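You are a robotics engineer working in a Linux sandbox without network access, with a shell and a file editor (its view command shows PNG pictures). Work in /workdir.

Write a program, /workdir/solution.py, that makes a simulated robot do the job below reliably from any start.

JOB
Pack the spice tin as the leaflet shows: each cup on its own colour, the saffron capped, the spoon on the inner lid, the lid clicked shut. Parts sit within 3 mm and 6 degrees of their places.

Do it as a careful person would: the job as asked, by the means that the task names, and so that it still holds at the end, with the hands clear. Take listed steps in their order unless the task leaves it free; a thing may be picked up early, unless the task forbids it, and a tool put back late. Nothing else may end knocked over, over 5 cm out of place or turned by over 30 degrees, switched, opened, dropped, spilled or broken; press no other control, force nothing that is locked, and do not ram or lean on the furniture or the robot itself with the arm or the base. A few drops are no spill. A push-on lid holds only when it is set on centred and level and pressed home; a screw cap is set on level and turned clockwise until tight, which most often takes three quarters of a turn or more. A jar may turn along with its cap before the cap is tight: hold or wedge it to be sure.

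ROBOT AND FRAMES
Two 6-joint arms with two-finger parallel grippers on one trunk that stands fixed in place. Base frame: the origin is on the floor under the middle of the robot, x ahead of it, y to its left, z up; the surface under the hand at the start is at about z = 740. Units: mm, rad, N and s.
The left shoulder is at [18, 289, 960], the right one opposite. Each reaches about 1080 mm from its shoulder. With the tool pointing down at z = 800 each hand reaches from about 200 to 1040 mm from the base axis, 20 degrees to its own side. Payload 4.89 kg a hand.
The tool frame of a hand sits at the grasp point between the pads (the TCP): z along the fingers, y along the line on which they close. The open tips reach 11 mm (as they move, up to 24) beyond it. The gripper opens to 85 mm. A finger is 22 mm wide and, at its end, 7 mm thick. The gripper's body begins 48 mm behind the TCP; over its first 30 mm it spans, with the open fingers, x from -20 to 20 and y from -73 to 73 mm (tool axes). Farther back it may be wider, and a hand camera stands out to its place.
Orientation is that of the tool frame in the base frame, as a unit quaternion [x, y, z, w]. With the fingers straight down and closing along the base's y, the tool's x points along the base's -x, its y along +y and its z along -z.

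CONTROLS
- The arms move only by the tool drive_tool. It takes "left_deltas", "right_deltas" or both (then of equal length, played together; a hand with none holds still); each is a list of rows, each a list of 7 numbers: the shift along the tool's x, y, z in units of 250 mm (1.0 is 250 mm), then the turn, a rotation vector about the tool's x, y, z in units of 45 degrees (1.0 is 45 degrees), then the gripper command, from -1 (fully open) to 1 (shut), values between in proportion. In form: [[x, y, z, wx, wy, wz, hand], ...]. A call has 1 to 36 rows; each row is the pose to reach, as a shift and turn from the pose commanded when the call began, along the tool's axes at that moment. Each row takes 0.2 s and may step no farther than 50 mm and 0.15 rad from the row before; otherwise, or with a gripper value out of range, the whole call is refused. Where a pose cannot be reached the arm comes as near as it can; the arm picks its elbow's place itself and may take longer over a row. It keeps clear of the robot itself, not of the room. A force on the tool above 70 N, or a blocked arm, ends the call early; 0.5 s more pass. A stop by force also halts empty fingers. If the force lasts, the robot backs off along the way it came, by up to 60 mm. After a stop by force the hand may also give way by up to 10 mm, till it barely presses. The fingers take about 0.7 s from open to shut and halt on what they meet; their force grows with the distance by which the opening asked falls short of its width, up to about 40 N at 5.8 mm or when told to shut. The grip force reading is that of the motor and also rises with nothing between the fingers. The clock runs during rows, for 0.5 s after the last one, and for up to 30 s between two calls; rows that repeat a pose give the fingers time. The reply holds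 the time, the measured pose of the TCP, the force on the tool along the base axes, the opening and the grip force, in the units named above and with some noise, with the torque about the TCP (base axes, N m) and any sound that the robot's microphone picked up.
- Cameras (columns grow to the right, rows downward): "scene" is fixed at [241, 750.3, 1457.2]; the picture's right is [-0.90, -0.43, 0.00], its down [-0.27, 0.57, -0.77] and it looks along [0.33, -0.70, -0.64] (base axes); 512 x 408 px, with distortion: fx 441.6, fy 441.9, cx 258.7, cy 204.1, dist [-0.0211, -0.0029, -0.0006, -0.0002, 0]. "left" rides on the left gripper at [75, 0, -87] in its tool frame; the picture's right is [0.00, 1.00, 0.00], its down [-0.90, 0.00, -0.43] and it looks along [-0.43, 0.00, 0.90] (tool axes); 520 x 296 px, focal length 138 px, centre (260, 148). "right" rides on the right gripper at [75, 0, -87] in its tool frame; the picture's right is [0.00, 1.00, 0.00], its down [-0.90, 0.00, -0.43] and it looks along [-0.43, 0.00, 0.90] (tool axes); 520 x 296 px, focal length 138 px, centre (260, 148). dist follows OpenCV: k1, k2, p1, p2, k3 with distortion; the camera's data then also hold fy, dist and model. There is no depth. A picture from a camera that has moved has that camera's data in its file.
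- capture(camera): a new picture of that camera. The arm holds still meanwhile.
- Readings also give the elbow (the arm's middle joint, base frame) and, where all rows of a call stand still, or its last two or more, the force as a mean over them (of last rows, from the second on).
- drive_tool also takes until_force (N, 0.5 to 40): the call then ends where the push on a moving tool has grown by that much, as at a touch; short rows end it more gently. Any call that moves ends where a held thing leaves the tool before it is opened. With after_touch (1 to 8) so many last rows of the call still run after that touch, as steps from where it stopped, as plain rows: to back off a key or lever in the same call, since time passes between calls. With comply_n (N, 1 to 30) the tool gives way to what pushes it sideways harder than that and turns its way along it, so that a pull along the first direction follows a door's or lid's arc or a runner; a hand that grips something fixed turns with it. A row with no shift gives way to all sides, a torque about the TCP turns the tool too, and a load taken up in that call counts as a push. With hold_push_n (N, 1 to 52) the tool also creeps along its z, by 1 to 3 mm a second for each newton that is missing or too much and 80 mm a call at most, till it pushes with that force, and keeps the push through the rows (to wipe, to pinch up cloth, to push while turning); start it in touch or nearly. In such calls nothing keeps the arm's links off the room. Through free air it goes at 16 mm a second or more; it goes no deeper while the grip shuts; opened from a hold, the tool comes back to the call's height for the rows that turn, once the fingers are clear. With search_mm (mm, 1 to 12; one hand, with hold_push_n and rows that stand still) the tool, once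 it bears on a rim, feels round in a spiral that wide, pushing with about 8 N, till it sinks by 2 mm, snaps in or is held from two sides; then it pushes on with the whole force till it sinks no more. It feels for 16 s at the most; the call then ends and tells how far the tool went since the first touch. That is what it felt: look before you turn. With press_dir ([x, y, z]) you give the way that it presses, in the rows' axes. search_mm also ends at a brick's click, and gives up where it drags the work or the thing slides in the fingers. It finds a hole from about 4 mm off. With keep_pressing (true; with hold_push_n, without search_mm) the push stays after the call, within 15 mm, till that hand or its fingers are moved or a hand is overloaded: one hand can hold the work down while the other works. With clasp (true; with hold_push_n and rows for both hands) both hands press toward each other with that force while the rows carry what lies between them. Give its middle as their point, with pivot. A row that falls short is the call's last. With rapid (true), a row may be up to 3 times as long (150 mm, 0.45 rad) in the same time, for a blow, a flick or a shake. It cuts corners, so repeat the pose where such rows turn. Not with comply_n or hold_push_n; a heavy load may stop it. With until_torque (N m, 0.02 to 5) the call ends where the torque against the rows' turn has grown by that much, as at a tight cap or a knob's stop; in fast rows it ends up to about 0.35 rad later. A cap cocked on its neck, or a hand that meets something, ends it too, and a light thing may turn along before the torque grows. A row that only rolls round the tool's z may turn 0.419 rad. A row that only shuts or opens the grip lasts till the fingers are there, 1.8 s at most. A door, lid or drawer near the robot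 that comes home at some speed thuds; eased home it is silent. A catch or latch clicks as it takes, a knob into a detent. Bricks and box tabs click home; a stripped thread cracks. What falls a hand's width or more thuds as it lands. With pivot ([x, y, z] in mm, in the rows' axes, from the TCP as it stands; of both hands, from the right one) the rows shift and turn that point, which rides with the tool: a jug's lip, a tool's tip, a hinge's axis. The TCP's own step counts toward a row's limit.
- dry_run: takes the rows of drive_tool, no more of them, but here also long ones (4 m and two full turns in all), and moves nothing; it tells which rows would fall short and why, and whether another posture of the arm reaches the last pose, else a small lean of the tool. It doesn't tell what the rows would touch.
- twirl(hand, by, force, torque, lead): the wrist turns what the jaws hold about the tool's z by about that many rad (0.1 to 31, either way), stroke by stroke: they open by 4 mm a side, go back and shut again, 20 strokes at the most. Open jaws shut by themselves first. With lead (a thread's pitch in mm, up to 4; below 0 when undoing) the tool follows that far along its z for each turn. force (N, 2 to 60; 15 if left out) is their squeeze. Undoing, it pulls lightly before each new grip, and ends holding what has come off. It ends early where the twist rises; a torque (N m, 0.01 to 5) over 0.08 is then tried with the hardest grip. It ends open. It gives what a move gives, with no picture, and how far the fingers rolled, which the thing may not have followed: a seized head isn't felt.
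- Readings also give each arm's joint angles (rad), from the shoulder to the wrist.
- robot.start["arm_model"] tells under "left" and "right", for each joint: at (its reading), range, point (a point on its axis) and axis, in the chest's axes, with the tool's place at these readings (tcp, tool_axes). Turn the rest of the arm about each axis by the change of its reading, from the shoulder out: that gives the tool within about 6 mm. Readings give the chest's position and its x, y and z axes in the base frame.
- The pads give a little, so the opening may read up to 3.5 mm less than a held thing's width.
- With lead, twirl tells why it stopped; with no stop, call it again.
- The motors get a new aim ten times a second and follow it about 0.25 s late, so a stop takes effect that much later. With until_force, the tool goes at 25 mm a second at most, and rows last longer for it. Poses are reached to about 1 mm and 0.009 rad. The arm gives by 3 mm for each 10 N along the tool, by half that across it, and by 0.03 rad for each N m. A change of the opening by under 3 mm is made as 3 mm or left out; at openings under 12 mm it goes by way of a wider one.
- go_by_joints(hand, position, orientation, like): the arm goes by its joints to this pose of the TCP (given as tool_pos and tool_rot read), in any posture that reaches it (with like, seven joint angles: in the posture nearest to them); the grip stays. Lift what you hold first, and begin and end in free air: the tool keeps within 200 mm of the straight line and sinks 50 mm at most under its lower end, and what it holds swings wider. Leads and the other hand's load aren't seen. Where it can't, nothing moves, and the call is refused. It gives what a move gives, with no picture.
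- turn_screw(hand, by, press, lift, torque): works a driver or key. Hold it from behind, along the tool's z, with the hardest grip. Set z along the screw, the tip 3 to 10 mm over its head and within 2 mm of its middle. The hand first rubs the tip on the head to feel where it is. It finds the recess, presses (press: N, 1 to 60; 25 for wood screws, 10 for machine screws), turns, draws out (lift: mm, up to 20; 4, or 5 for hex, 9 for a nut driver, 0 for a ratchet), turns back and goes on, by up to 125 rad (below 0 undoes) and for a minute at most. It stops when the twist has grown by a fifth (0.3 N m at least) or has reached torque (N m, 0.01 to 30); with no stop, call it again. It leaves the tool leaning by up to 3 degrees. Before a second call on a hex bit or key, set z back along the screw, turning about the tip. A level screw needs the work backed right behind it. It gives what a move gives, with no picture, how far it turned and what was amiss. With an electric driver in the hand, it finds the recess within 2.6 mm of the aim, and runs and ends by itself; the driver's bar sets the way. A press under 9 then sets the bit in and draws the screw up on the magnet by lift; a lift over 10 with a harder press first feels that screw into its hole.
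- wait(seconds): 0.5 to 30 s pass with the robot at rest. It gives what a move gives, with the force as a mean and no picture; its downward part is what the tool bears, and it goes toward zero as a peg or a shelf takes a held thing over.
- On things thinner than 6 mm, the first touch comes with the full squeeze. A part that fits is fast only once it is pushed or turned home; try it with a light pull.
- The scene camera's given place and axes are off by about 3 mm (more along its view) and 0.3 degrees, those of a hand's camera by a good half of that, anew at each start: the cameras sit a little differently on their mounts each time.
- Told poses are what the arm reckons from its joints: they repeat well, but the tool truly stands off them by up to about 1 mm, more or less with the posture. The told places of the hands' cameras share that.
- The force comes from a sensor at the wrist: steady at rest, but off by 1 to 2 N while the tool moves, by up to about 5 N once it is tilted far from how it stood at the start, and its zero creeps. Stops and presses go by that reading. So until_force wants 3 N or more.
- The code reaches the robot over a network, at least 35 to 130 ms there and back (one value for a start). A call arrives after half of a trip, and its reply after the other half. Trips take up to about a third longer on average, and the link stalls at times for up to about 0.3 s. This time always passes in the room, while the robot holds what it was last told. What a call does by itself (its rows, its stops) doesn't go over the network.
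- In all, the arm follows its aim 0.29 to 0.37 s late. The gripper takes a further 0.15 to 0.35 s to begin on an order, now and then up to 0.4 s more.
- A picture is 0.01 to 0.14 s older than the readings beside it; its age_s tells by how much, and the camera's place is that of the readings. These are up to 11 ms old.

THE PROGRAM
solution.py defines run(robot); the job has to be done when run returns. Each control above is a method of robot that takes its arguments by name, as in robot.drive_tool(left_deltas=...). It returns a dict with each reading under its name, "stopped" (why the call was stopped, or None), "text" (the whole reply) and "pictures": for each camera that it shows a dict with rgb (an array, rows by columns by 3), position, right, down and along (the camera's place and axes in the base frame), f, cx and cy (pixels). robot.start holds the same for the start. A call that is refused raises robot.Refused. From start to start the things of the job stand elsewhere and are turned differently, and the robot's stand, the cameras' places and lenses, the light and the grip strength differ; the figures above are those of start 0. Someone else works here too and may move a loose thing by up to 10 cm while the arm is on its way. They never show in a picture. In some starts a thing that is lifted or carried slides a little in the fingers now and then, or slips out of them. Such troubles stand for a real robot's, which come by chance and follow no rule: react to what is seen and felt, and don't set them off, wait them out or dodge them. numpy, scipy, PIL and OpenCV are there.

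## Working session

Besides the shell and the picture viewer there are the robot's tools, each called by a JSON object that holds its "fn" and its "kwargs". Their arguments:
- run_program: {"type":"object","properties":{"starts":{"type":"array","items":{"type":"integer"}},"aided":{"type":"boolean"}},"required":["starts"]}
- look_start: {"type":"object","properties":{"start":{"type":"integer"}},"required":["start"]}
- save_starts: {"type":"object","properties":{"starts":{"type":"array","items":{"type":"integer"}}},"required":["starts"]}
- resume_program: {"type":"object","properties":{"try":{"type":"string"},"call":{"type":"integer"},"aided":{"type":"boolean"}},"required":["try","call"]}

Start 0 reads:
t: 0.0
left_tool_pos: [548.0, 121.8, 1072.9]
left_tool_rot: [0.001, 1.0, 0.001, 0.001]
left_ft_force: [0.0, 0.0, 0.0]
left_wrist_torque: [0.0, 0.0, 0.0]
left_finger_gap: 85.2
left_grip_force: 0.1
left_joint angles: [0.312, 0.164, 0.0, 1.573, 1.737, 1.573, 0.311]
left_elbow: [124.0, 391.9, 1379.0]
right_tool_pos: [501.9, -249.3, 1084.3]
right_tool_rot: [0.0, 1.0, 0.0, 0.0]
right_ft_force: [0.0, 0.0, 0.0]
right_wrist_torque: [0.0, 0.0, 0.0]
right_finger_gap: 85.2
right_grip_force: 0.1
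right_joint angles: [0.082, -0.079, 0.0, 1.796, 1.719, 1.571, 0.082]
right_elbow: [25.9, -416.1, 1384.0]
chest position: [-0.0, 0.1, 960.0]
chest axes: [[1.0, 0.0, 0.0], [0.0, 1.0, 0.0], [0.0, 0.0, 1.0]]
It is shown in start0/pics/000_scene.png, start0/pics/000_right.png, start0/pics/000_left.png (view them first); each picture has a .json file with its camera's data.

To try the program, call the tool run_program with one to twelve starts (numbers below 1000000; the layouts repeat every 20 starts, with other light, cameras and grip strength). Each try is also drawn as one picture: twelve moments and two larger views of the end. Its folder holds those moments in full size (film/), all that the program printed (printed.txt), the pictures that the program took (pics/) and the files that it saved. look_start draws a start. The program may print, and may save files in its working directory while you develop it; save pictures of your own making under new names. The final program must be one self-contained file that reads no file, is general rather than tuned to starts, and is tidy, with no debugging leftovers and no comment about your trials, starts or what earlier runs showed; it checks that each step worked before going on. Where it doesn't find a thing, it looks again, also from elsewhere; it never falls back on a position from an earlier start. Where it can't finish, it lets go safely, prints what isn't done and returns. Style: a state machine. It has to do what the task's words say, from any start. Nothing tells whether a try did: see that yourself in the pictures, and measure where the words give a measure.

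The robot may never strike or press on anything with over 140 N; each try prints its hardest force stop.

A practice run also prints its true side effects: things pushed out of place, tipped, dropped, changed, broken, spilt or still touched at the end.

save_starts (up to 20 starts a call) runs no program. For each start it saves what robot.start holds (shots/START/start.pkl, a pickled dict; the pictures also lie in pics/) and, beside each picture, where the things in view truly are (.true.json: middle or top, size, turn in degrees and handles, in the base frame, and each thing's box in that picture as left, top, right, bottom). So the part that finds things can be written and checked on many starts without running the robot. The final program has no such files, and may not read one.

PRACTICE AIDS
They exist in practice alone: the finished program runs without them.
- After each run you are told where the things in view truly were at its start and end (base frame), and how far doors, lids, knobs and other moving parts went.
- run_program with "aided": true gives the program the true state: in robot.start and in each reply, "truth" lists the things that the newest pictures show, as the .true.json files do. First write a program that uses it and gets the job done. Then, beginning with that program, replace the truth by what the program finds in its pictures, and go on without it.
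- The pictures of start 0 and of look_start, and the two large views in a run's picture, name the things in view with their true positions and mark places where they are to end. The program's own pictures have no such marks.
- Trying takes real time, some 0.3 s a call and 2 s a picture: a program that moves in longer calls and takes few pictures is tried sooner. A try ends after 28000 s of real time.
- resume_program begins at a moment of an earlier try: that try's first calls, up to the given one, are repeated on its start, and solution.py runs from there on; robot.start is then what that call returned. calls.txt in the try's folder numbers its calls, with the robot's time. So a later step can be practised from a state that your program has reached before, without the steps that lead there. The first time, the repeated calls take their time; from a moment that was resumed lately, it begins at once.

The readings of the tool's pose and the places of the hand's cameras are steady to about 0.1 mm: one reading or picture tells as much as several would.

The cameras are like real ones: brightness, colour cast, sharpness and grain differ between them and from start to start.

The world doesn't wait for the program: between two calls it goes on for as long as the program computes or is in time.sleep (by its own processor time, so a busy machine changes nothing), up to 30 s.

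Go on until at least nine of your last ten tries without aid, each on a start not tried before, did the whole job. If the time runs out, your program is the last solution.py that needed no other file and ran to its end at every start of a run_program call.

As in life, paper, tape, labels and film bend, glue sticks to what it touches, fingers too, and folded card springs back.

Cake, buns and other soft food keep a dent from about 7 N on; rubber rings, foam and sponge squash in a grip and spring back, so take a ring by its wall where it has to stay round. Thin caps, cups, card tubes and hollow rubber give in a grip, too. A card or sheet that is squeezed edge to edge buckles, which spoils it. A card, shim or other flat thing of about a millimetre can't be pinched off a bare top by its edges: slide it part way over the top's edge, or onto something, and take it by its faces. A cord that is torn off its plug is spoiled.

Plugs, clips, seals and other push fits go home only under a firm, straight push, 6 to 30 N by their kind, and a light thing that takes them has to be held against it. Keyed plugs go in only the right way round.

```bash
cd /workdir; ls -laR . | head -50; cat start0/pics/*.json; nproc; free -g; python3 -V; pip list 2>/dev/null
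```

```text
.:
total 16
drwxr-xr-x  4 agent agent 4096 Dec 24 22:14 .
drwxr-xr-x 22 root  root  4096 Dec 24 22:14 ..
drwxr-xr-x  2 agent agent 4096 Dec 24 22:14 pics
drwxr-xr-x  3 agent agent 4096 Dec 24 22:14 start0

./pics:
total 8
drwxr-xr-x 2 agent agent 4096 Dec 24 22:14 .
drwxr-xr-x 4 agent agent 4096 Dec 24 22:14 ..

./start0:
total 12
drwxr-xr-x 3 agent agent 4096 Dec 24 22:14 .
drwxr-xr-x 4 agent agent 4096 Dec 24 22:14 ..
drwxr-xr-x 2 agent agent 4096 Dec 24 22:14 pics

./start0/pics:
total 828
drwxr-xr-x 2 agent agent   4096 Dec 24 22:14 .
drwxr-xr-x 3 agent agent   4096 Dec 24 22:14 ..
-rw-r--r-- 1 agent agent    194 Jan  1  1970 000_left.json
-rw-r--r-- 1 agent agent 259810 Jan  1  1970 000_left.png
-rw-r--r-- 1 agent agent    194 Jan  1  1970 000_right.json
-rw-r--r-- 1 agent agent 228728 Jan  1  1970 000_right.png
-rw-r--r-- 1 agent agent    277 Jan  1  1970 000_scene.json
-rw-r--r-- 1 agent agent 332049 Jan  1  1970 000_scene.png
{"position": [471.5, 121.8, 1158.7], "right": [-0.0009, 1.0, -0.0001], "down": [0.9026, 0.0008, 0.4305], "along": [0.4305, 0.0003, -0.9026], "f": 138.3, "cx": 260.0, "cy": 148.0, "age_s": 0.029}{"position": [426.6, -249.8, 1171.2], "right": [-0.0019, 1.0, -0.0007], "down": [0.9031, 0.002, 0.4295], "along": [0.4295, 0.0003, -0.9031], "f": 138.3, "cx": 260.0, "cy": 148.0, "age_s": 0.048}{"position": [241.0, 750.3, 1457.2], "right": [-0.9025, -0.4308, 0.0], "down": [-0.274, 0.5741, -0.7715], "along": [0.3324, -0.6963, -0.6362], "f": 441.6, "cx": 258.7, "cy": 204.1, "fy": 441.9, "dist": [-0.0211, -0.0029, -0.0006, -0.0002, 0], "model": "radial", "age_s": 0.065}2
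               total        used        free      shared  buff/cache   available
Mem:               3           0           3           0           0           3
Swap:              0           0           0
Python 3.13.15
```

View /workdir/start0/pics/000_scene.png

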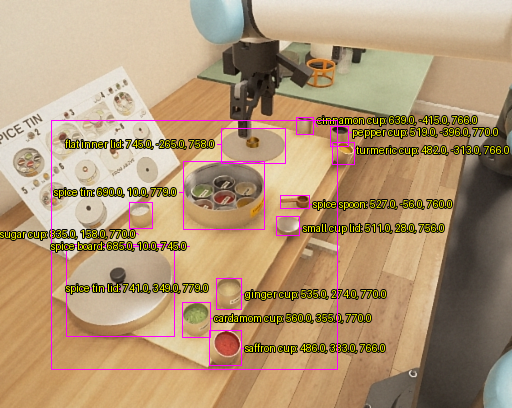

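View /workdir/start0/pics/000_left.png

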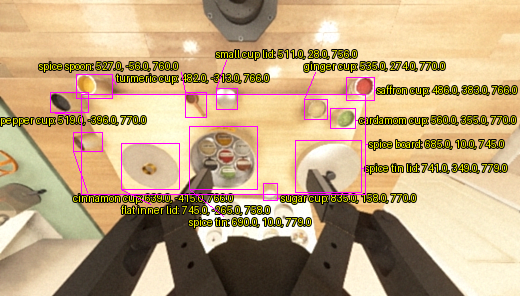

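View /workdir/start0/pics/000_right.png

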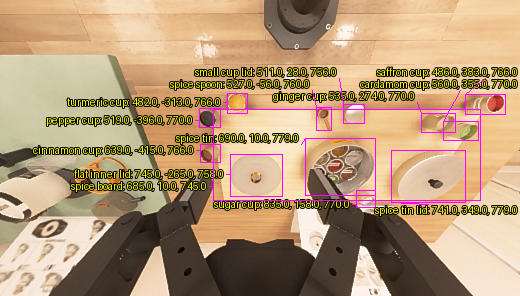

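{"fn": "save_starts", "kwargs": {"starts": [0,1,2,3,4,5,6,7,8,9,10,11,12,13,14,15,16,17,18,19]}}

```text
shots/0: start.pkl, pics/000_scene.true.json, pics/000_right.true.json, pics/000_left.true.json
shots/1: start.pkl, pics/000_scene.true.json, pics/000_right.true.json, pics/000_left.true.json
shots/2: start.pkl, pics/000_scene.true.json, pics/000_right.true.json, pics/000_left.true.json
shots/3: start.pkl, pics/000_scene.true.json, pics/000_right.true.json, pics/000_left.true.json
shots/4: start.pkl, pics/000_scene.true.json, pics/000_right.true.json, pics/000_left.true.json
shots/5: start.pkl, pics/000_scene.true.json, pics/000_right.true.json, pics/000_left.true.json
shots/6: start.pkl, pics/000_scene.true.json, pics/000_right.true.json, pics/000_left.true.json
shots/7: start.pkl, pics/000_scene.true.json, pics/000_right.true.json, pics/000_left.true.json
shots/8: start.pkl, pics/000_scene.true.json, pics/000_right.true.json, pics/000_left.true.json
shots/9: start.pkl, pics/000_scene.true.json, pics/000_right.true.json, pics/000_left.true.json
shots/10: start.pkl, pics/000_scene.true.json, pics/000_right.true.json, pics/000_left.true.json
shots/11: start.pkl, pics/000_scene.true.json, pics/000_right.true.json, pics/000_left.true.json
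shots/12: start.pkl, pics/000_scene.true.json, pics/000_right.true.json, pics/000_left.true.json
shots/13: start.pkl, pics/000_scene.true.json, pics/000_right.true.json, pics/000_left.true.json
shots/14: start.pkl, pics/000_scene.true.json, pics/000_right.true.json, pics/000_left.true.json
shots/15: start.pkl, pics/000_scene.true.json, pics/000_right.true.json, pics/000_left.true.json
shots/16: start.pkl, pics/000_scene.true.json, pics/000_right.true.json, pics/000_left.true.json
shots/17: start.pkl, pics/000_scene.true.json, pics/000_right.true.json, pics/000_left.true.json
shots/18: start.pkl, pics/000_scene.true.json, pics/000_right.true.json, pics/000_left.true.json
shots/19: start.pkl, pics/000_scene.true.json, pics/000_right.true.json, pics/000_left.true.json
```

```bash
cd /workdir; ls -R shots/0; cat shots/0/pics/000_scene.true.json; echo; python3 -c "
import pickle
s=pickle.load(open('shots/0/start.pkl','rb'))
for k,v in s.items():
    if k=='pictures':
        for c,p in v.items(): print(c,{a:(b.shape if a=='rgb' else b) for a,b in p.items()})
    else: print(k,v)
"; python3 -c "
import numpy,scipy,cv2,PIL
print(numpy.__version__,scipy.__version__,cv2.__version__,PIL.__version__)"
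```

```text
shots/0:
pics
start.pkl

shots/0/pics:
000_left.json
000_left.png
000_left.true.json
000_right.json
000_right.png
000_right.true.json
000_scene.json
000_scene.png
000_scene.true.json
{"time_s": 0.0, "things": [{"name": "turmeric cup", "centre": [482.0, -313.0, 766.0], "size": [48.0, 48.0, 40.0], "yaw": -79.0, "tilt": 16, "foot_top_z": [738.0, 793.0], "box": [332, 142, 354, 164]}, {"name": "ginger cup", "centre": [535.0, 274.0, 770.0], "size": [48.0, 48.0, 40.0], "yaw": -98.0, "tilt": 0, "foot_top_z": [750.0, 790.0], "box": [216, 278, 241, 309]}, {"name": "pepper cup", "centre": [519.0, -396.0, 770.0], "size": [48.0, 48.0, 40.0], "yaw": 22.0, "tilt": 0, "foot_top_z": [750.0, 790.0], "box": [330, 126, 348, 146]}, {"name": "cardamom cup", "centre": [560.0, 355.0, 770.0], "size": [48.0, 48.0, 40.0], "yaw": -89.0, "tilt": 0, "foot_top_z": [750.0, 790.0], "box": [182, 302, 210, 337]}, {"name": "cinnamon cup", "centre": [639.0, -415.0, 766.0], "size": [48.0, 48.0, 40.0], "yaw": 12.0, "tilt": 19, "foot_top_z": [738.0, 794.0], "box": [296, 117, 313, 134]}, {"name": "sugar cup", "centre": [835.0, 158.0, 770.0], "size": [48.0, 48.0, 40.0], "yaw": 69.0, "tilt": 0, "foot_top_z": [750.0, 790.0], "box": [129, 202, 152, 228]}, {"name": "saffron cup", "centre": [486.0, 383.0, 766.0], "size": [48.0, 48.0, 40.0], "yaw": -1.0, "tilt": 19, "foot_top_z": [739.0, 793.0], "box": [209, 330, 241, 365]}, {"name": "flat inner lid", "centre": [745.0, -265.0, 758.0], "size": [192.0, 192.0, 17.0], "yaw": -90.0, "tilt": 0, "foot_top_z": [750.0, 767.0], "box": [221, 128, 285, 163]}, {"name": "spice spoon", "centre": [527.0, -56.0, 760.0], "size": [72.0, 32.0, 20.0], "yaw": 31.0, "tilt": 0, "foot_top_z": [750.0, 769.0], "box": [280, 195, 309, 208]}, {"name": "small cup lid", "centre": [511.0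, 28.0, 756.0], "size": [54.0, 53.0, 13.0], "yaw": -109.0, "tilt": 0, "foot_top_z": [750.0, 763.0], "box": [276, 216, 299, 235]}, {"name": "spice tin lid", "centre": [741.0, 349.0, 779.0], "size": [207.0, 207.0, 58.0], "yaw": -67.0, "tilt": 0, "foot_top_z": [750.0, 808.0], "box": [66, 244, 174, 336]}, {"name": "spice tin", "centre": [690.0, 10.0, 779.0], "size": [200.0, 200.0, 58.0], "yaw": -90.0, "tilt": 0, "foot_top_z": [750.0, 808.0], "box": [183, 161, 264, 229]}, {"name": "spice board", "centre": [685.0, 10.0, 745.0], "size": [820.0, 370.0, 10.0], "yaw": -90.0, "tilt": 0, "foot_top_z": [740.0, 750.0], "box": [51, 120, 337, 369]}]}
stopped None
text t: 0.0
left_tool_pos: [548.0, 121.8, 1072.9]
left_tool_rot: [0.001, 1.0, 0.001, 0.001]
left_ft_force: [0.0, 0.0, 0.0]
left_wrist_torque: [0.0, 0.0, 0.0]
left_finger_gap: 85.2
left_grip_force: 0.1
left_joint angles: [0.312, 0.164, 0.0, 1.573, 1.737, 1.573, 0.311]
left_elbow: [124.0, 391.9, 1379.0]
right_tool_pos: [501.9, -249.3, 1084.3]
right_tool_rot: [0.0, 1.0, 0.0, 0.0]
right_ft_force: [0.0, 0.0, 0.0]
right_wrist_torque: [0.0, 0.0, 0.0]
right_finger_gap: 85.2
right_grip_force: 0.1
right_joint angles: [0.082, -0.079, 0.0, 1.796, 1.719, 1.571, 0.082]
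right_elbow: [25.9, -416.1, 1384.0]
chest position: [-0.0, 0.1, 960.0]
chest axes: [[1.0, 0.0, 0.0], [0.0, 1.0, 0.0], [0.0, 0.0, 1.0]]
t 0.0
left_tool_pos [548.0, 121.8, 1072.9]
left_tool_rot [0.001, 1.0, 0.001, 0.001]
left_ft_force [0.0, 0.0, 0.0]
left_wrist_torque [0.0, 0.0, 0.0]
left_finger_gap 85.2
left_grip_force 0.1
left_joint angles [0.312, 0.164, 0.0, 1.573, 1.737, 1.573, 0.311]
left_elbow [124.0, 391.9, 1379.0]
right_tool_pos [501.9, -249.3, 1084.3]
right_tool_rot [0.0, 1.0, 0.0, 0.0]
right_ft_force [0.0, 0.0, 0.0]
right_wrist_torque [0.0, 0.0, 0.0]
right_finger_gap 85.2
right_grip_force 0.1
right_joint angles [0.082, -0.079, 0.0, 1.796, 1.719, 1.571, 0.082]
right_elbow [25.9, -416.1, 1384.0]
chest position [-0.0, 0.1, 960.0]
chest axes [[1.0, 0.0, 0.0], [0.0, 1.0, 0.0], [0.0, 0.0, 1.0]]
scene {'position': array([ 241. ,  750.3, 1457.2]), 'right': array([-0.9025, -0.4308,  0.    ]), 'down': array([-0.274 ,  0.5741, -0.7715]), 'along': array([ 0.3324, -0.6963, -0.6362]), 'f': 441.6, 'cx': 258.7, 'cy': 204.1, 'fy': 441.9, 'dist': array([-0.0211, -0.0029, -0.0006, -0.0002,  0.    ]), 'model': 'radial', 'age_s': 0.065, 'rgb': (408, 512, 3)}
right {'position': array([ 426.6, -249.8, 1171.2]), 'right': array([-1.9e-03,  1.0e+00, -7.0e-04]), 'down': array([0.9031, 0.002 , 0.4295]), 'along': array([ 4.295e-01,  3.000e-04, -9.031e-01]), 'f': 138.3, 'cx': 260.0, 'cy': 148.0, 'age_s': 0.048, 'rgb': (296, 520, 3)}
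left {'position': array([ 471.5,  121.8, 1158.7]), 'right': array([-9.e-04,  1.e+00, -1.e-04]), 'down': array([9.026e-01, 8.000e-04, 4.305e-01]), 'along': array([ 4.305e-01,  3.000e-04, -9.026e-01]), 'f': 138.3, 'cx': 260.0, 'cy': 148.0, 'age_s': 0.029, 'rgb': (296, 520, 3)}
arm_model {'left': {'at': [0.31276, 0.16371, 0.0, 1.57167, 1.7366, 1.57219, 0.31154], 'range': [[-2.96706, 2.96706], [-1.65806, 1.95477], [0.0, 0.0], [0.03491, 2.86234], [-1.15192, 4.76475], [-2.96706, 2.96706], [-3.05433, 3.05433]], 'point': [[60.0, 420.0, 0.0], [17.5, 288.7, 0.0], [17.5, 288.7, 0.0], [123.8, 392.0, 419.3], [491.7, 273.0, 355.0], [452.6, 152.2, 355.0], [547.9, 121.5, 255.1]], 'axis': [[0.0, 0.0, -1.0], [0.3077, 0.9515, 0.0], [0.0, 0.0, 0.0], [0.3077, 0.9515, 0.0], [-0.3077, -0.9515, 0.0], [0.9515, -0.3077, 0.0011], [-0.0015, -0.0009, 1.0]], 'slides': [False, False, False, False, False, False, False], 'tcp': [548.2, 121.6, 113.1], 'tool_axes': [[-1.0, 0.0012, -0.0015], [0.0012, 1.0, 0.0009], [0.0015, 0.0009, -1.0]]}, 'right': {'at': [0.08151, -0.07871, 0.0, 1.79664, 1.71845, 1.57045, 0.08133], 'range': [[-2.96706, 2.96706], [-1.65806, 1.95477], [0.0, 0.0], [0.03491, 2.86234], [-1.15192, 4.76475], [-2.96706, 2.96706], [-3.05433, 3.05433]], 'point': [[60.0, -420.0, 0.0], [48.8, -282.5, 0.0], [48.8, -282.5, 0.0], [26.1, -415.7, 423.7], [412.6, -384.2, 366.2], [402.2, -257.6, 366.2], [502.0, -249.4, 266.3]], 'axis': [[0.0, 0.0, 1.0], [-0.0814, 0.9967, 0.0], [0.0, 0.0, 0.0], [-0.0814, 0.9967, 0.0], [0.0814, -0.9967, 0.0], [-0.9967, -0.0814, -0.0005], [0.0005, 0.0003, -1.0]], 'slides': [False, False, False, False, False, False, False], 'tcp': [502.0, -249.4, 124.2], 'tool_axes': [[-1.0, -0.0002, -0.0005], [-0.0002, 1.0, 0.0003], [0.0005, 0.0003, -1.0]]}}
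2.3.5 1.16.1 4.12.0 12.3.0
```

```bash
cd /workdir; mkdir -p tmp; cat > tmp/up.py <<'E'
import sys,cv2
def up(src,dst,s=3,box=None):
    im=cv2.imread(src)
    if box: im=im[box[1]:box[3],box[0]:box[2]]
    cv2.imwrite(dst,cv2.resize(im,None,fx=s,fy=s,interpolation=cv2.INTER_CUBIC))
if __name__=='__main__':
    up(sys.argv[1],sys.argv[2],float(sys.argv[3]),[int(x) for x in sys.argv[4:8]] or None)
E
python3 tmp/up.py shots/0/pics/000_scene.png tmp/a.png 3; python3 tmp/up.py shots/0/pics/000_left.png tmp/b.png 3
python3 - <<'E'
import json
for s in range(20):
    d={}
    for c in ['scene','left','right']:
        for t in json.load(open(f'/workdir/shots/{s}/pics/000_{c}.true.json'))['things']:
            d[t['name']]=t
    print('==',s, json.load(open(f'/workdir/shots/{s}/pics/000_scene.json'))['position'])
    for n,t in d.items(): print('  ',n,t['centre'],t['size'],t['yaw'],t['tilt'],t['foot_top_z'],{k:v for k,v in t.items() if k not in('name','centre','size','yaw','tilt','foot_top_z','box')} or '')
E
```

```text
== 0 [241.0, 750.3, 1457.2]
   turmeric cup [482.0, -313.0, 766.0] [48.0, 48.0, 40.0] -79.0 16 [738.0, 793.0] 
   ginger cup [535.0, 274.0, 770.0] [48.0, 48.0, 40.0] -98.0 0 [750.0, 790.0] 
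   pepper cup [519.0, -396.0, 770.0] [48.0, 48.0, 40.0] 22.0 0 [750.0, 790.0] 
   cardamom cup [560.0, 355.0, 770.0] [48.0, 48.0, 40.0] -89.0 0 [750.0, 790.0] 
   cinnamon cup [639.0, -415.0, 766.0] [48.0, 48.0, 40.0] 12.0 19 [738.0, 794.0] 
   sugar cup [835.0, 158.0, 770.0] [48.0, 48.0, 40.0] 69.0 0 [750.0, 790.0] 
   saffron cup [486.0, 383.0, 766.0] [48.0, 48.0, 40.0] -1.0 19 [739.0, 793.0] 
   flat inner lid [745.0, -265.0, 758.0] [192.0, 192.0, 17.0] -90.0 0 [750.0, 767.0] 
   spice spoon [527.0, -56.0, 760.0] [72.0, 32.0, 20.0] 31.0 0 [750.0, 769.0] 
   small cup lid [511.0, 28.0, 756.0] [54.0, 53.0, 13.0] -109.0 0 [750.0, 763.0] 
   spice tin lid [741.0, 349.0, 779.0] [207.0, 207.0, 58.0] -67.0 0 [750.0, 808.0] 
   spice tin [690.0, 10.0, 779.0] [200.0, 200.0, 58.0] -90.0 0 [750.0, 808.0] 
   spice board [685.0, 10.0, 745.0] [820.0, 370.0, 10.0] -90.0 0 [740.0, 750.0] 
== 1 [-58.7, -1087.3, 2166.2]
   turmeric cup [529.0, -397.0, 770.0] [48.0, 48.0, 40.0] 140.0 0 [750.0, 790.0] 
   ginger cup [537.0, 155.0, 770.0] [48.0, 48.0, 40.0] -27.0 0 [750.0, 790.0] 
   pepper cup [590.0, -156.0, 770.0] [48.0, 48.0, 40.0] -134.0 0 [750.0, 790.0] 
   cardamom cup [574.0, 396.0, 770.0] [48.0, 48.0, 40.0] -176.0 0 [750.0, 790.0] 
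   cinnamon cup [534.0, -279.0, 770.0] [48.0, 48.0, 40.0] 171.0 0 [750.0, 790.0] 
   sugar cup [629.0, 161.0, 770.0] [48.0, 48.0, 40.0] -7.0 0 [750.0, 790.0] 
   saffron cup [482.0, 378.0, 766.0] [48.0, 48.0, 40.0] 24.0 17 [737.0, 794.0] 
   flat inner lid [747.0, -345.0, 758.0] [192.0, 192.0, 17.0] 163.0 0 [750.0, 767.0] 
   spice spoon [519.0, -3.0, 760.0] [72.0, 32.0, 20.0] 104.0 0 [750.0, 769.0] 
   small cup lid [820.0, -110.0, 756.0] [54.0, 53.0, 13.0] 90.0 0 [750.0, 763.0] 
   spice tin lid [782.0, 388.0, 778.0] [207.0, 207.0, 58.0] 120.0 5 [736.0, 820.0] 
   spice tin [690.0, 10.0, 779.0] [200.0, 200.0, 58.0] -90.0 0 [750.0, 808.0] 
   spice board [685.0, 10.0, 745.0] [820.0, 370.0, 10.0] -90.0 0 [740.0, 750.0] 
== 2 [115.1, 1112.0, 2324.8]
   turmeric cup [536.0, -174.0, 770.0] [48.0, 48.0, 40.0] 104.0 0 [750.0, 790.0] 
   ginger cup [530.0, 150.0, 770.0] [48.0, 48.0, 40.0] -108.0 0 [750.0, 790.0] 
   pepper cup [502.0, -74.0, 770.0] [48.0, 48.0, 40.0] -26.0 0 [750.0, 790.0] 
   cardamom cup [525.0, 410.0, 770.0] [48.0, 48.0, 40.0] -171.0 0 [750.0, 790.0] 
   cinnamon cup [541.0, -274.0, 770.0] [48.0, 48.0, 40.0] -51.0 0 [750.0, 790.0] 
   sugar cup [820.0, 180.0, 770.0] [48.0, 48.0, 40.0] -83.0 0 [750.0, 790.0] 
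   saffron cup [526.0, 272.0, 770.0] [48.0, 48.0, 40.0] -94.0 0 [750.0, 790.0] 
   flat inner lid [748.0, -287.0, 758.0] [192.0, 192.0, 17.0] -58.0 0 [750.0, 767.0] 
   spice spoon [540.0, 10.0, 760.0] [72.0, 32.0, 20.0] -171.0 0 [750.0, 769.0] 
   small cup lid [820.0, -60.0, 756.0] [54.0, 53.0, 13.0] 90.0 0 [750.0, 763.0] 
   spice tin lid [777.0, 438.0, 779.0] [207.0, 207.0, 58.0] 54.0 5 [738.0, 819.0] 
   spice tin [690.0, 60.0, 779.0] [200.0, 200.0, 58.0] -90.0 0 [750.0, 808.0] 
   spice board [685.0, 60.0, 745.0] [820.0, 370.0, 10.0] -90.0 0 [740.0, 750.0] 
== 3 [-19.8, -611.5, 1404.9]
   turmeric cup [481.0, -168.0, 765.0] [48.0, 48.0, 40.0] -8.0 16 [739.0, 792.0] 
   ginger cup [534.0, 87.0, 770.0] [48.0, 48.0, 40.0] 1.0 0 [750.0, 790.0] 
   pepper cup [560.0, -205.0, 770.0] [48.0, 48.0, 40.0] -92.0 0 [750.0, 790.0] 
   cardamom cup [543.0, 322.0, 770.0] [48.0, 48.0, 40.0] -123.0 0 [750.0, 790.0] 
   cinnamon cup [486.0, -325.0, 766.0] [48.0, 48.0, 40.0] -71.0 19 [737.0, 795.0] 
   sugar cup [820.0, 80.0, 770.0] [48.0, 48.0, 40.0] -83.0 0 [750.0, 790.0] 
   saffron cup [513.0, 178.0, 770.0] [48.0, 48.0, 40.0] 40.0 0 [750.0, 790.0] 
   flat inner lid [714.0, -323.0, 758.0] [192.0, 192.0, 17.0] -170.0 0 [750.0, 767.0] 
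   spice spoon [689.0, 127.0, 760.0] [72.0, 32.0, 20.0] -161.0 0 [750.0, 769.0] 
   small cup lid [820.0, -160.0, 756.0] [54.0, 53.0, 13.0] 90.0 0 [750.0, 763.0] 
   spice tin lid [770.0, 340.0, 779.0] [207.0, 207.0, 58.0] -40.0 0 [750.0, 808.0] 
   spice tin [690.0, -40.0, 779.0] [200.0, 200.0, 58.0] -90.0 0 [750.0, 808.0] 
   spice board [685.0, -40.0, 745.0] [820.0, 370.0, 10.0] -90.0 0 [740.0, 750.0] 
== 4 [57.2, 1222.0, 1632.9]
   turmeric cup [380.0, -194.0, 770.0] [48.0, 48.0, 40.0] -23.0 0 [750.0, 790.0] 
   ginger cup [401.0, 463.0, 770.0] [48.0, 48.0, 40.0] -142.0 0 [750.0, 790.0] 
   pepper cup [354.0, 17.0, 770.0] [48.0, 48.0, 40.0] -106.0 0 [750.0, 790.0] 
   cardamom cup [359.0, 373.0, 770.0] [48.0, 48.0, 40.0] -147.0 0 [750.0, 790.0] 
   cinnamon cup [477.0, -230.0, 770.0] [48.0, 48.0, 40.0] 44.0 0 [750.0, 790.0] 
   sugar cup [670.0, 180.0, 770.0] [48.0, 48.0, 40.0] -83.0 0 [750.0, 790.0] 
   saffron cup [334.0, 95.0, 766.0] [48.0, 48.0, 40.0] -33.0 17 [737.0, 795.0] 
   flat inner lid [631.0, -276.0, 758.0] [192.0, 192.0, 17.0] 95.0 0 [750.0, 767.0] 
   spice spoon [375.0, -44.0, 760.0] [72.0, 32.0, 20.0] 177.0 0 [750.0, 769.0] 
   small cup lid [670.0, -60.0, 756.0] [54.0, 53.0, 13.0] 90.0 0 [750.0, 763.0] 
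   spice tin lid [593.0, 412.0, 779.0] [207.0, 207.0, 58.0] 35.0 0 [750.0, 808.0] 
   spice tin [540.0, 60.0, 779.0] [200.0, 200.0, 58.0] -90.0 0 [750.0, 808.0] 
   spice board [535.0, 60.0, 745.0] [820.0, 370.0, 10.0] -90.0 0 [740.0, 750.0] 
   spice tin leaflet [863.0, 98.0, 873.0] [420.0, 193.0, 265.0] -94.0 0 [740.0, 1005.0] 
== 5 [267.2, 753.3, 1433.4]
   turmeric cup [571.0, -444.0, 770.0] [48.0, 48.0, 40.0] 13.0 0 [750.0, 790.0] 
   ginger cup [537.0, 100.0, 770.0] [48.0, 48.0, 40.0] 144.0 0 [750.0, 790.0] 
   pepper cup [483.0, -250.0, 766.0] [48.0, 48.0, 40.0] -151.0 17 [737.0, 794.0] 
   cardamom cup [510.0, 226.0, 770.0] [48.0, 48.0, 40.0] -17.0 0 [750.0, 790.0] 
   cinnamon cup [569.0, -305.0, 770.0] [48.0, 48.0, 40.0] 100.0 0 [750.0, 790.0] 
   sugar cup [544.0, 21.0, 770.0] [48.0, 48.0, 40.0] -10.0 0 [750.0, 790.0] 
   saffron cup [558.0, 385.0, 766.0] [48.0, 48.0, 40.0] 53.0 19 [736.0, 796.0] 
   flat inner lid [749.0, -331.0, 758.0] [192.0, 192.0, 17.0] 81.0 0 [750.0, 767.0] 
   spice spoon [526.0, -67.0, 760.0] [72.0, 32.0, 20.0] -141.0 0 [750.0, 769.0] 
   small cup lid [820.0, -160.0, 756.0] [54.0, 53.0, 13.0] 90.0 0 [750.0, 763.0] 
   spice tin lid [754.0, 273.0, 779.0] [207.0, 207.0, 58.0] 76.0 0 [750.0, 808.0] 
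   spice tin [690.0, -40.0, 779.0] [200.0, 200.0, 58.0] -90.0 0 [750.0, 808.0] 
   spice board [685.0, -40.0, 745.0] [820.0, 370.0, 10.0] -90.0 0 [740.0, 750.0] 
== 6 [122.4, -578.7, 1386.7]
   turmeric cup [515.0, -151.0, 770.0] [48.0, 48.0, 40.0] -17.0 0 [750.0, 790.0] 
   ginger cup [505.0, 18.0, 770.0] [48.0, 48.0, 40.0] 174.0 0 [750.0, 790.0] 
   pepper cup [482.0, -47.0, 766.0] [48.0, 48.0, 40.0] -85.0 16 [739.0, 792.0] 
   cardamom cup [535.0, 298.0, 770.0] [48.0, 48.0, 40.0] -17.0 0 [750.0, 790.0] 
   cinnamon cup [506.0, -291.0, 770.0] [48.0, 48.0, 40.0] -13.0 0 [750.0, 790.0] 
   sugar cup [820.0, 230.0, 770.0] [48.0, 48.0, 40.0] -83.0 0 [750.0, 790.0] 
   saffron cup [533.0, 385.0, 770.0] [48.0, 48.0, 40.0] -60.0 0 [750.0, 790.0] 
   flat inner lid [728.0, -183.0, 758.0] [192.0, 192.0, 17.0] 170.0 0 [750.0, 767.0] 
   spice spoon [517.0, 214.0, 760.0] [72.0, 32.0, 20.0] 119.0 0 [750.0, 769.0] 
   small cup lid [820.0, -10.0, 756.0] [54.0, 53.0, 13.0] 90.0 0 [750.0, 763.0] 
   spice tin lid [729.0, 424.0, 779.0] [207.0, 207.0, 58.0] -97.0 0 [750.0, 808.0] 
   spice tin [690.0, 110.0, 779.0] [200.0, 200.0, 58.0] -90.0 0 [750.0, 808.0] 
   spice board [685.0, 110.0, 745.0] [820.0, 370.0, 10.0] -90.0 0 [740.0, 750.0] 
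== 7 [238.8, -31.4, 1882.4]
   turmeric cup [437.0, -28.0, 770.0] [48.0, 48.0, 40.0] -141.0 0 [750.0, 790.0] 
   ginger cup [474.0, 134.0, 770.0] [48.0, 48.0, 40.0] -95.0 0 [750.0, 790.0] 
   pepper cup [387.0, -240.0, 766.0] [48.0, 48.0, 40.0] 161.0 20 [737.0, 796.0] 
   cardamom cup [386.0, 135.0, 766.0] [48.0, 48.0, 40.0] -107.0 19 [738.0, 795.0] 
   cinnamon cup [429.0, -338.0, 770.0] [48.0, 48.0, 40.0] -86.0 0 [750.0, 790.0] 
   sugar cup [720.0, 80.0, 770.0] [48.0, 48.0, 40.0] -83.0 0 [750.0, 790.0] 
   saffron cup [458.0, 339.0, 770.0] [48.0, 48.0, 40.0] 123.0 0 [750.0, 790.0] 
   flat inner lid [665.0, -343.0, 758.0] [192.0, 192.0, 17.0] 3.0 0 [750.0, 767.0] 
   spice spoon [426.0, 59.0, 760.0] [72.0, 32.0, 20.0] -26.0 0 [750.0, 769.0] 
   small cup lid [720.0, -160.0, 756.0] [54.0, 53.0, 13.0] 90.0 0 [750.0, 763.0] 
   spice tin lid [640.0, 245.0, 779.0] [207.0, 207.0, 58.0] 90.0 0 [750.0, 808.0] 
   spice tin leaflet [910.0, 65.0, 873.0] [420.0, 193.0, 265.0] -90.0 0 [740.0, 1005.0] 
   spice tin [590.0, -40.0, 779.0] [200.0, 200.0, 58.0] -90.0 0 [750.0, 808.0] 
== 8 [293.6, -347.1, 1875.7]
   turmeric cup [440.0, -339.0, 767.0] [48.0, 48.0, 40.0] 82.0 24 [738.0, 797.0] 
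   ginger cup [471.0, 103.0, 770.0] [48.0, 48.0, 40.0] 66.0 0 [750.0, 790.0] 
   pepper cup [458.0, -256.0, 770.0] [48.0, 48.0, 40.0] -1.0 0 [750.0, 790.0] 
   cardamom cup [451.0, 259.0, 770.0] [48.0, 48.0, 40.0] 37.0 0 [750.0, 790.0] 
   cinnamon cup [432.0, -481.0, 765.0] [48.0, 48.0, 40.0] 17.0 16 [738.0, 793.0] 
   sugar cup [770.0, 30.0, 770.0] [48.0, 48.0, 40.0] -83.0 0 [750.0, 790.0] 
   saffron cup [438.0, -91.0, 767.0] [48.0, 48.0, 40.0] 56.0 22 [736.0, 798.0] 
   flat inner lid [710.0, -425.0, 758.0] [192.0, 192.0, 17.0] 69.0 0 [750.0, 767.0] 
   spice spoon [453.0, 10.0, 760.0] [72.0, 32.0, 20.0] 140.0 0 [750.0, 769.0] 
   small cup lid [770.0, -210.0, 756.0] [54.0, 53.0, 13.0] 90.0 0 [750.0, 763.0] 
   spice tin lid [712.0, 214.0, 779.0] [207.0, 207.0, 58.0] 166.0 0 [750.0, 808.0] 
   spice tin [640.0, -90.0, 779.0] [200.0, 200.0, 58.0] -90.0 0 [750.0, 808.0] 
   spice board [635.0, -90.0, 745.0] [820.0, 370.0, 10.0] -90.0 0 [740.0, 750.0] 
== 9 [168.1, 206.5, 1917.8]
   turmeric cup [372.0, -81.0, 770.0] [48.0, 48.0, 40.0] -98.0 0 [750.0, 790.0] 
   ginger cup [368.0, 279.0, 770.0] [48.0, 48.0, 40.0] -129.0 0 [750.0, 790.0] 
   pepper cup [354.0, 0.0, 770.0] [48.0, 48.0, 40.0] -111.0 0 [750.0, 790.0] 
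   cardamom cup [369.0, 530.0, 768.0] [48.0, 48.0, 40.0] -117.0 25 [736.0, 799.0] 
   cinnamon cup [392.0, -253.0, 770.0] [48.0, 48.0, 40.0] 32.0 0 [750.0, 790.0] 
   sugar cup [670.0, 230.0, 770.0] [48.0, 48.0, 40.0] -83.0 0 [750.0, 790.0] 
   saffron cup [423.0, 441.0, 770.0] [48.0, 48.0, 40.0] -15.0 0 [750.0, 790.0] 
   flat inner lid [602.0, -241.0, 758.0] [192.0, 192.0, 17.0] -149.0 0 [750.0, 767.0] 
   spice spoon [399.0, 139.0, 760.0] [72.0, 32.0, 20.0] -99.0 0 [750.0, 769.0] 
   small cup lid [670.0, -10.0, 756.0] [54.0, 53.0, 13.0] 90.0 0 [750.0, 763.0] 
   spice tin lid [597.0, 438.0, 779.0] [207.0, 207.0, 58.0] 73.0 0 [750.0, 808.0] 
   spice tin [540.0, 110.0, 779.0] [200.0, 200.0, 58.0] -90.0 0 [750.0, 808.0] 
   spice board [535.0, 110.0, 745.0] [820.0, 370.0, 10.0] -90.0 0 [740.0, 750.0] 
   spice tin leaflet [879.0, 192.0, 873.0] [420.0, 193.0, 265.0] -87.0 0 [740.0, 1005.0] 
== 10 [178.9, 1073.7, 1680.3]
   turmeric cup [598.0, -295.0, 770.0] [48.0, 48.0, 40.0] 112.0 0 [750.0, 790.0] 
   ginger cup [509.0, 125.0, 770.0] [48.0, 48.0, 40.0] -41.0 0 [750.0, 790.0] 
   pepper cup [503.0, -436.0, 770.0] [48.0, 48.0, 40.0] -126.0 0 [750.0, 790.0] 
   cardamom cup [512.0, 319.0, 770.0] [48.0, 48.0, 40.0] 36.0 0 [750.0, 790.0] 
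   cinnamon cup [617.0, -466.0, 766.0] [48.0, 48.0, 40.0] 26.0 18 [737.0, 795.0] 
   sugar cup [820.0, 80.0, 770.0] [48.0, 48.0, 40.0] -83.0 0 [750.0, 790.0] 
   saffron cup [548.0, 48.0, 770.0] [48.0, 48.0, 40.0] 173.0 0 [750.0, 790.0] 
   flat inner lid [796.0, -387.0, 758.0] [192.0, 192.0, 17.0] -103.0 0 [750.0, 767.0] 
   spice spoon [505.0, -121.0, 760.0] [72.0, 32.0, 20.0] 138.0 0 [750.0, 769.0] 
   small cup lid [820.0, -160.0, 756.0] [54.0, 53.0, 13.0] 90.0 0 [750.0, 763.0] 
   spice tin lid [747.0, 300.0, 779.0] [207.0, 207.0, 58.0] -62.0 0 [750.0, 808.0] 
   spice tin [690.0, -40.0, 779.0] [200.0, 200.0, 58.0] -90.0 0 [750.0, 808.0] 
   spice board [685.0, -40.0, 745.0] [820.0, 370.0, 10.0] -90.0 0 [740.0, 750.0] 
== 11 [215.5, 967.4, 1693.6]
   turmeric cup [446.0, -129.0, 770.0] [48.0, 48.0, 40.0] -162.0 0 [750.0, 790.0] 
   ginger cup [405.0, 327.0, 770.0] [48.0, 48.0, 40.0] 172.0 0 [750.0, 790.0] 
   pepper cup [405.0, -303.0, 770.0] [48.0, 48.0, 40.0] -76.0 0 [750.0, 790.0] 
   cardamom cup [599.0, 113.0, 770.0] [48.0, 48.0, 40.0] -79.0 0 [750.0, 790.0] 
   cinnamon cup [496.0, -253.0, 770.0] [48.0, 48.0, 40.0] -5.0 0 [750.0, 790.0] 
   sugar cup [720.0, 80.0, 770.0] [48.0, 48.0, 40.0] -83.0 0 [750.0, 790.0] 
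   saffron cup [454.0, 193.0, 770.0] [48.0, 48.0, 40.0] -129.0 0 [750.0, 790.0] 
   flat inner lid [569.0, -410.0, 758.0] [192.0, 192.0, 17.0] 106.0 0 [750.0, 767.0] 
   spice spoon [388.0, 3.0, 750.0] [72.0, 32.0, 20.0] 84.0 33 [725.0, 776.0] 
   small cup lid [720.0, -160.0, 756.0] [54.0, 53.0, 13.0] 90.0 0 [750.0, 763.0] 
   spice tin lid [667.0, 272.0, 779.0] [207.0, 207.0, 58.0] 1.0 0 [750.0, 808.0] 
   spice tin [590.0, -40.0, 779.0] [200.0, 200.0, 58.0] -90.0 0 [750.0, 808.0] 
   spice board [585.0, -40.0, 745.0] [820.0, 370.0, 10.0] -90.0 0 [740.0, 750.0] 
== 12 [112.6, 816.7, 1536.3]
   turmeric cup [433.0, -115.0, 766.0] [48.0, 48.0, 40.0] 44.0 17 [737.0, 795.0] 
   ginger cup [455.0, 205.0, 770.0] [48.0, 48.0, 40.0] -163.0 0 [750.0, 790.0] 
   pepper cup [433.0, -283.0, 766.0] [48.0, 48.0, 40.0] -150.0 17 [737.0, 795.0] 
   cardamom cup [474.0, 485.0, 770.0] [48.0, 48.0, 40.0] 174.0 0 [750.0, 790.0] 
   cinnamon cup [526.0, -236.0, 770.0] [48.0, 48.0, 40.0] 81.0 0 [750.0, 790.0] 
   sugar cup [770.0, 230.0, 770.0] [48.0, 48.0, 40.0] -83.0 0 [750.0, 790.0] 
   saffron cup [491.0, 333.0, 770.0] [48.0, 48.0, 40.0] 39.0 0 [750.0, 790.0] 
   flat inner lid [708.0, -250.0, 758.0] [192.0, 192.0, 17.0] 26.0 0 [750.0, 767.0] 
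   spice spoon [505.0, -39.0, 760.0] [72.0, 32.0, 20.0] 177.0 0 [750.0, 769.0] 
   small cup lid [634.0, 263.0, 756.0] [54.0, 53.0, 13.0] -72.0 0 [750.0, 763.0] 
   spice tin lid [720.0, 450.0, 779.0] [207.0, 207.0, 58.0] -87.0 0 [750.0, 808.0] 
   spice tin [640.0, 110.0, 779.0] [200.0, 200.0, 58.0] -90.0 0 [750.0, 808.0] 
   spice board [635.0, 110.0, 745.0] [820.0, 370.0, 10.0] -90.0 0 [740.0, 750.0] 
== 13 [231.2, 39.2, 1864.2]
   turmeric cup [332.0, -233.0, 766.0] [48.0, 48.0, 40.0] 19.0 16 [738.0, 793.0] 
   ginger cup [363.0, 178.0, 770.0] [48.0, 48.0, 40.0] 45.0 0 [750.0, 790.0] 
   pepper cup [450.0, -233.0, 770.0] [48.0, 48.0, 40.0] -171.0 0 [750.0, 790.0] 
   cardamom cup [358.0, 355.0, 770.0] [48.0, 48.0, 40.0] 105.0 0 [750.0, 790.0] 
   cinnamon cup [362.0, -36.0, 770.0] [48.0, 48.0, 40.0] -133.0 0 [750.0, 790.0] 
   sugar cup [670.0, 130.0, 770.0] [48.0, 48.0, 40.0] -83.0 0 [750.0, 790.0] 
   saffron cup [367.0, 274.0, 770.0] [48.0, 48.0, 40.0] -161.0 0 [750.0, 790.0] 
   flat inner lid [598.0, -294.0, 758.0] [192.0, 192.0, 17.0] -90.0 0 [750.0, 767.0] 
   spice spoon [385.0, 85.0, 760.0] [72.0, 32.0, 20.0] 48.0 0 [750.0, 769.0] 
   small cup lid [670.0, -110.0, 756.0] [54.0, 53.0, 13.0] 90.0 0 [750.0, 763.0] 
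   spice tin lid [590.0, 295.0, 779.0] [207.0, 207.0, 58.0] 90.0 0 [750.0, 808.0] 
   spice tin [540.0, 10.0, 779.0] [200.0, 200.0, 58.0] -90.0 0 [750.0, 808.0] 
   spice board [535.0, 10.0, 745.0] [820.0, 370.0, 10.0] -90.0 0 [740.0, 750.0] 
== 14 [-157.7, 810.5, 2085.1]
   turmeric cup [587.0, -183.0, 770.0] [48.0, 48.0, 40.0] -9.0 0 [750.0, 790.0] 
   ginger cup [593.0, 47.0, 770.0] [48.0, 48.0, 40.0] 74.0 0 [750.0, 790.0] 
   pepper cup [573.0, -351.0, 770.0] [48.0, 48.0, 40.0] 67.0 0 [750.0, 790.0] 
   cardamom cup [617.0, 307.0, 770.0] [48.0, 48.0, 40.0] -47.0 0 [750.0, 790.0] 
   cinnamon cup [686.0, -518.0, 766.0] [48.0, 48.0, 40.0] -4.0 16 [739.0, 792.0] 
   sugar cup [870.0, 30.0, 770.0] [48.0, 48.0, 40.0] -83.0 0 [750.0, 790.0] 
   saffron cup [731.0, 63.0, 770.0] [48.0, 48.0, 40.0] 93.0 0 [750.0, 790.0] 
   flat inner lid [795.0, -365.0, 758.0] [192.0, 192.0, 17.0] -90.0 0 [750.0, 767.0] 
   spice spoon [589.0, -256.0, 760.0] [72.0, 32.0, 20.0] -16.0 0 [750.0, 769.0] 
   small cup lid [870.0, -210.0, 756.0] [54.0, 53.0, 13.0] 90.0 0 [750.0, 763.0] 
   spice tin lid [774.0, 210.0, 779.0] [207.0, 207.0, 58.0] -93.0 0 [750.0, 808.0] 
   spice tin [740.0, -90.0, 779.0] [200.0, 200.0, 58.0] -90.0 0 [750.0, 808.0] 
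   spice board [735.0, -90.0, 745.0] [820.0, 370.0, 10.0] -90.0 0 [740.0, 750.0] 
== 15 [-24.9, -710.4, 1226.4]
   turmeric cup [540.0, -181.0, 770.0] [48.0, 48.0, 40.0] 70.0 0 [750.0, 790.0] 
   ginger cup [525.0, 73.0, 770.0] [48.0, 48.0, 40.0] 7.0 0 [750.0, 790.0] 
   pepper cup [486.0, -67.0, 766.0] [48.0, 48.0, 40.0] 32.0 19 [737.0, 796.0] 
   cardamom cup [576.0, 371.0, 770.0] [48.0, 48.0, 40.0] 0.0 0 [750.0, 790.0] 
   cinnamon cup [548.0, -261.0, 770.0] [48.0, 48.0, 40.0] -107.0 0 [750.0, 790.0] 
   sugar cup [820.0, 230.0, 770.0] [48.0, 48.0, 40.0] -83.0 0 [750.0, 790.0] 
   saffron cup [484.0, 249.0, 766.0] [48.0, 48.0, 40.0] -9.0 18 [738.0, 793.0] 
   flat inner lid [757.0, -255.0, 758.0] [192.0, 192.0, 17.0] 131.0 0 [750.0, 767.0] 
   spice spoon [511.0, 161.0, 760.0] [72.0, 32.0, 20.0] -54.0 0 [750.0, 770.0] 
   small cup lid [820.0, -10.0, 756.0] [54.0, 53.0, 13.0] 90.0 0 [750.0, 763.0] 
   spice tin lid [753.0, 429.0, 779.0] [207.0, 207.0, 58.0] -11.0 0 [750.0, 808.0] 
   spice tin [690.0, 110.0, 779.0] [200.0, 200.0, 58.0] -90.0 0 [750.0, 808.0] 
   spice board [685.0, 110.0, 745.0] [820.0, 370.0, 10.0] -90.0 0 [740.0, 750.0] 
== 16 [449.1, 860.1, 1530.2]
   turmeric cup [482.0, -133.0, 766.0] [48.0, 48.0, 40.0] 175.0 17 [739.0, 792.0] 
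   ginger cup [525.0, 166.0, 770.0] [48.0, 48.0, 40.0] -114.0 0 [750.0, 790.0] 
   pepper cup [529.0, 63.0, 770.0] [48.0, 48.0, 40.0] -73.0 0 [750.0, 790.0] 
   cardamom cup [526.0, 446.0, 770.0] [48.0, 48.0, 40.0] 148.0 0 [750.0, 790.0] 
   cinnamon cup [548.0, -321.0, 770.0] [48.0, 48.0, 40.0] 98.0 0 [750.0, 790.0] 
   sugar cup [561.0, 247.0, 770.0] [48.0, 48.0, 40.0] 64.0 0 [750.0, 790.0] 
   saffron cup [641.0, 238.0, 770.0] [48.0, 48.0, 40.0] 76.0 0 [750.0, 790.0] 
   flat inner lid [704.0, -322.0, 758.0] [192.0, 192.0, 17.0] -171.0 0 [750.0, 767.0] 
   spice spoon [745.0, 259.0, 760.0] [72.0, 32.0, 20.0] 126.0 0 [750.0, 769.0] 
   small cup lid [820.0, -60.0, 756.0] [54.0, 53.0, 13.0] 90.0 0 [750.0, 763.0] 
   spice tin lid [754.0, 435.0, 779.0] [207.0, 207.0, 58.0] -3.0 0 [750.0, 808.0] 
   spice tin [690.0, 60.0, 779.0] [200.0, 200.0, 58.0] -90.0 0 [750.0, 808.0] 
   spice board [685.0, 60.0, 745.0] [820.0, 370.0, 10.0] -90.0 0 [740.0, 750.0] 
== 17 [268.9, 45.5, 1934.0]
   turmeric cup [385.0, -139.0, 766.0] [48.0, 48.0, 40.0] 107.0 18 [738.0, 794.0] 
   ginger cup [465.0, 235.0, 770.0] [48.0, 48.0, 40.0] -95.0 0 [750.0, 790.0] 
   pepper cup [439.0, -39.0, 770.0] [48.0, 48.0, 40.0] 83.0 0 [750.0, 790.0] 
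   cardamom cup [444.0, 351.0, 770.0] [48.0, 48.0, 40.0] 97.0 0 [750.0, 790.0] 
   cinnamon cup [451.0, -308.0, 770.0] [48.0, 48.0, 40.0] -176.0 0 [750.0, 790.0] 
   sugar cup [720.0, 180.0, 770.0] [48.0, 48.0, 40.0] -83.0 0 [750.0, 790.0] 
   saffron cup [431.0, 485.0, 766.0] [48.0, 48.0, 40.0] 16.0 18 [738.0, 794.0] 
   flat inner lid [627.0, -260.0, 758.0] [192.0, 192.0, 17.0] -45.0 0 [750.0, 767.0] 
   spice spoon [428.0, 158.0, 760.0] [72.0, 32.0, 20.0] 84.0 0 [750.0, 769.0] 
   small cup lid [720.0, -60.0, 756.0] [54.0, 53.0, 13.0] 90.0 0 [750.0, 763.0] 
   spice tin lid [662.0, 368.0, 779.0] [207.0, 207.0, 58.0] 1.0 0 [750.0, 808.0] 
   spice tin [590.0, 60.0, 779.0] [200.0, 200.0, 58.0] -90.0 0 [750.0, 808.0] 
   spice board [585.0, 60.0, 745.0] [820.0, 370.0, 10.0] -90.0 0 [740.0, 750.0] 
   spice tin leaflet [893.0, 33.0, 873.0] [420.0, 193.0, 265.0] -90.0 0 [740.0, 1005.0] 
== 18 [214.4, 67.6, 1886.0]
   turmeric cup [626.0, -301.0, 770.0] [48.0, 48.0, 40.0] 4.0 0 [750.0, 790.0] 
   ginger cup [484.0, 299.0, 766.0] [48.0, 48.0, 40.0] 10.0 18 [738.0, 793.0] 
   pepper cup [485.0, -410.0, 766.0] [48.0, 48.0, 40.0] -105.0 18 [738.0, 794.0] 
   cardamom cup [594.0, 138.0, 770.0] [48.0, 48.0, 40.0] 6.0 0 [750.0, 790.0] 
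   cinnamon cup [545.0, -276.0, 770.0] [48.0, 48.0, 40.0] 133.0 0 [750.0, 790.0] 
   sugar cup [541.0, 13.0, 770.0] [48.0, 48.0, 40.0] 100.0 0 [750.0, 790.0] 
   saffron cup [577.0, 263.0, 770.0] [48.0, 48.0, 40.0] 118.0 0 [750.0, 790.0] 
   flat inner lid [785.0, -384.0, 758.0] [192.0, 192.0, 17.0] 77.0 0 [750.0, 767.0] 
   spice spoon [487.0, 119.0, 750.0] [72.0, 32.0, 20.0] 85.0 35 [723.0, 777.0] 
   small cup lid [820.0, -160.0, 756.0] [54.0, 53.0, 13.0] 90.0 0 [750.0, 763.0] 
   spice tin lid [738.0, 313.0, 779.0] [207.0, 207.0, 58.0] -85.0 0 [750.0, 808.0] 
   spice tin [690.0, -40.0, 779.0] [200.0, 200.0, 58.0] -90.0 0 [750.0, 808.0] 
   spice board [685.0, -40.0, 745.0] [820.0, 370.0, 10.0] -90.0 0 [740.0, 750.0] 
== 19 [72.1, 81.5, 1813.9]
   turmeric cup [390.0, -125.0, 770.0] [48.0, 48.0, 40.0] 129.0 0 [750.0, 790.0] 
   ginger cup [479.0, 181.0, 770.0] [48.0, 48.0, 40.0] 51.0 0 [750.0, 790.0] 
   pepper cup [354.0, 115.0, 770.0] [48.0, 48.0, 40.0] -141.0 0 [750.0, 790.0] 
   cardamom cup [353.0, 362.0, 770.0] [48.0, 48.0, 40.0] -136.0 0 [750.0, 790.0] 
   cinnamon cup [332.0, -208.0, 766.0] [48.0, 48.0, 40.0] 125.0 16 [737.0, 794.0] 
   sugar cup [670.0, 146.0, 770.0] [48.0, 48.0, 40.0] 15.0 0 [750.0, 790.0] 
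   saffron cup [460.0, 300.0, 770.0] [48.0, 48.0, 40.0] -2.0 0 [750.0, 790.0] 
   flat inner lid [595.0, -315.0, 758.0] [192.0, 192.0, 17.0] -90.0 0 [750.0, 767.0] 
   spice spoon [381.0, 30.0, 760.0] [72.0, 32.0, 20.0] 4.0 0 [750.0, 769.0] 
   small cup lid [497.0, -456.0, 755.0] [54.0, 53.0, 13.0] 78.0 19 [738.0, 771.0] 
   spice tin lid [614.0, 337.0, 779.0] [207.0, 207.0, 58.0] -88.0 0 [750.0, 808.0] 
   spice tin [540.0, -40.0, 779.0] [200.0, 200.0, 58.0] -90.0 0 [750.0, 808.0] 
   spice board [535.0, -40.0, 745.0] [820.0, 370.0, 10.0] -90.0 0 [740.0, 750.0] 
   spice tin leaflet [849.0, -41.0, 873.0] [420.0, 193.0, 265.0] -91.0 0 [740.0, 1005.0] 
```

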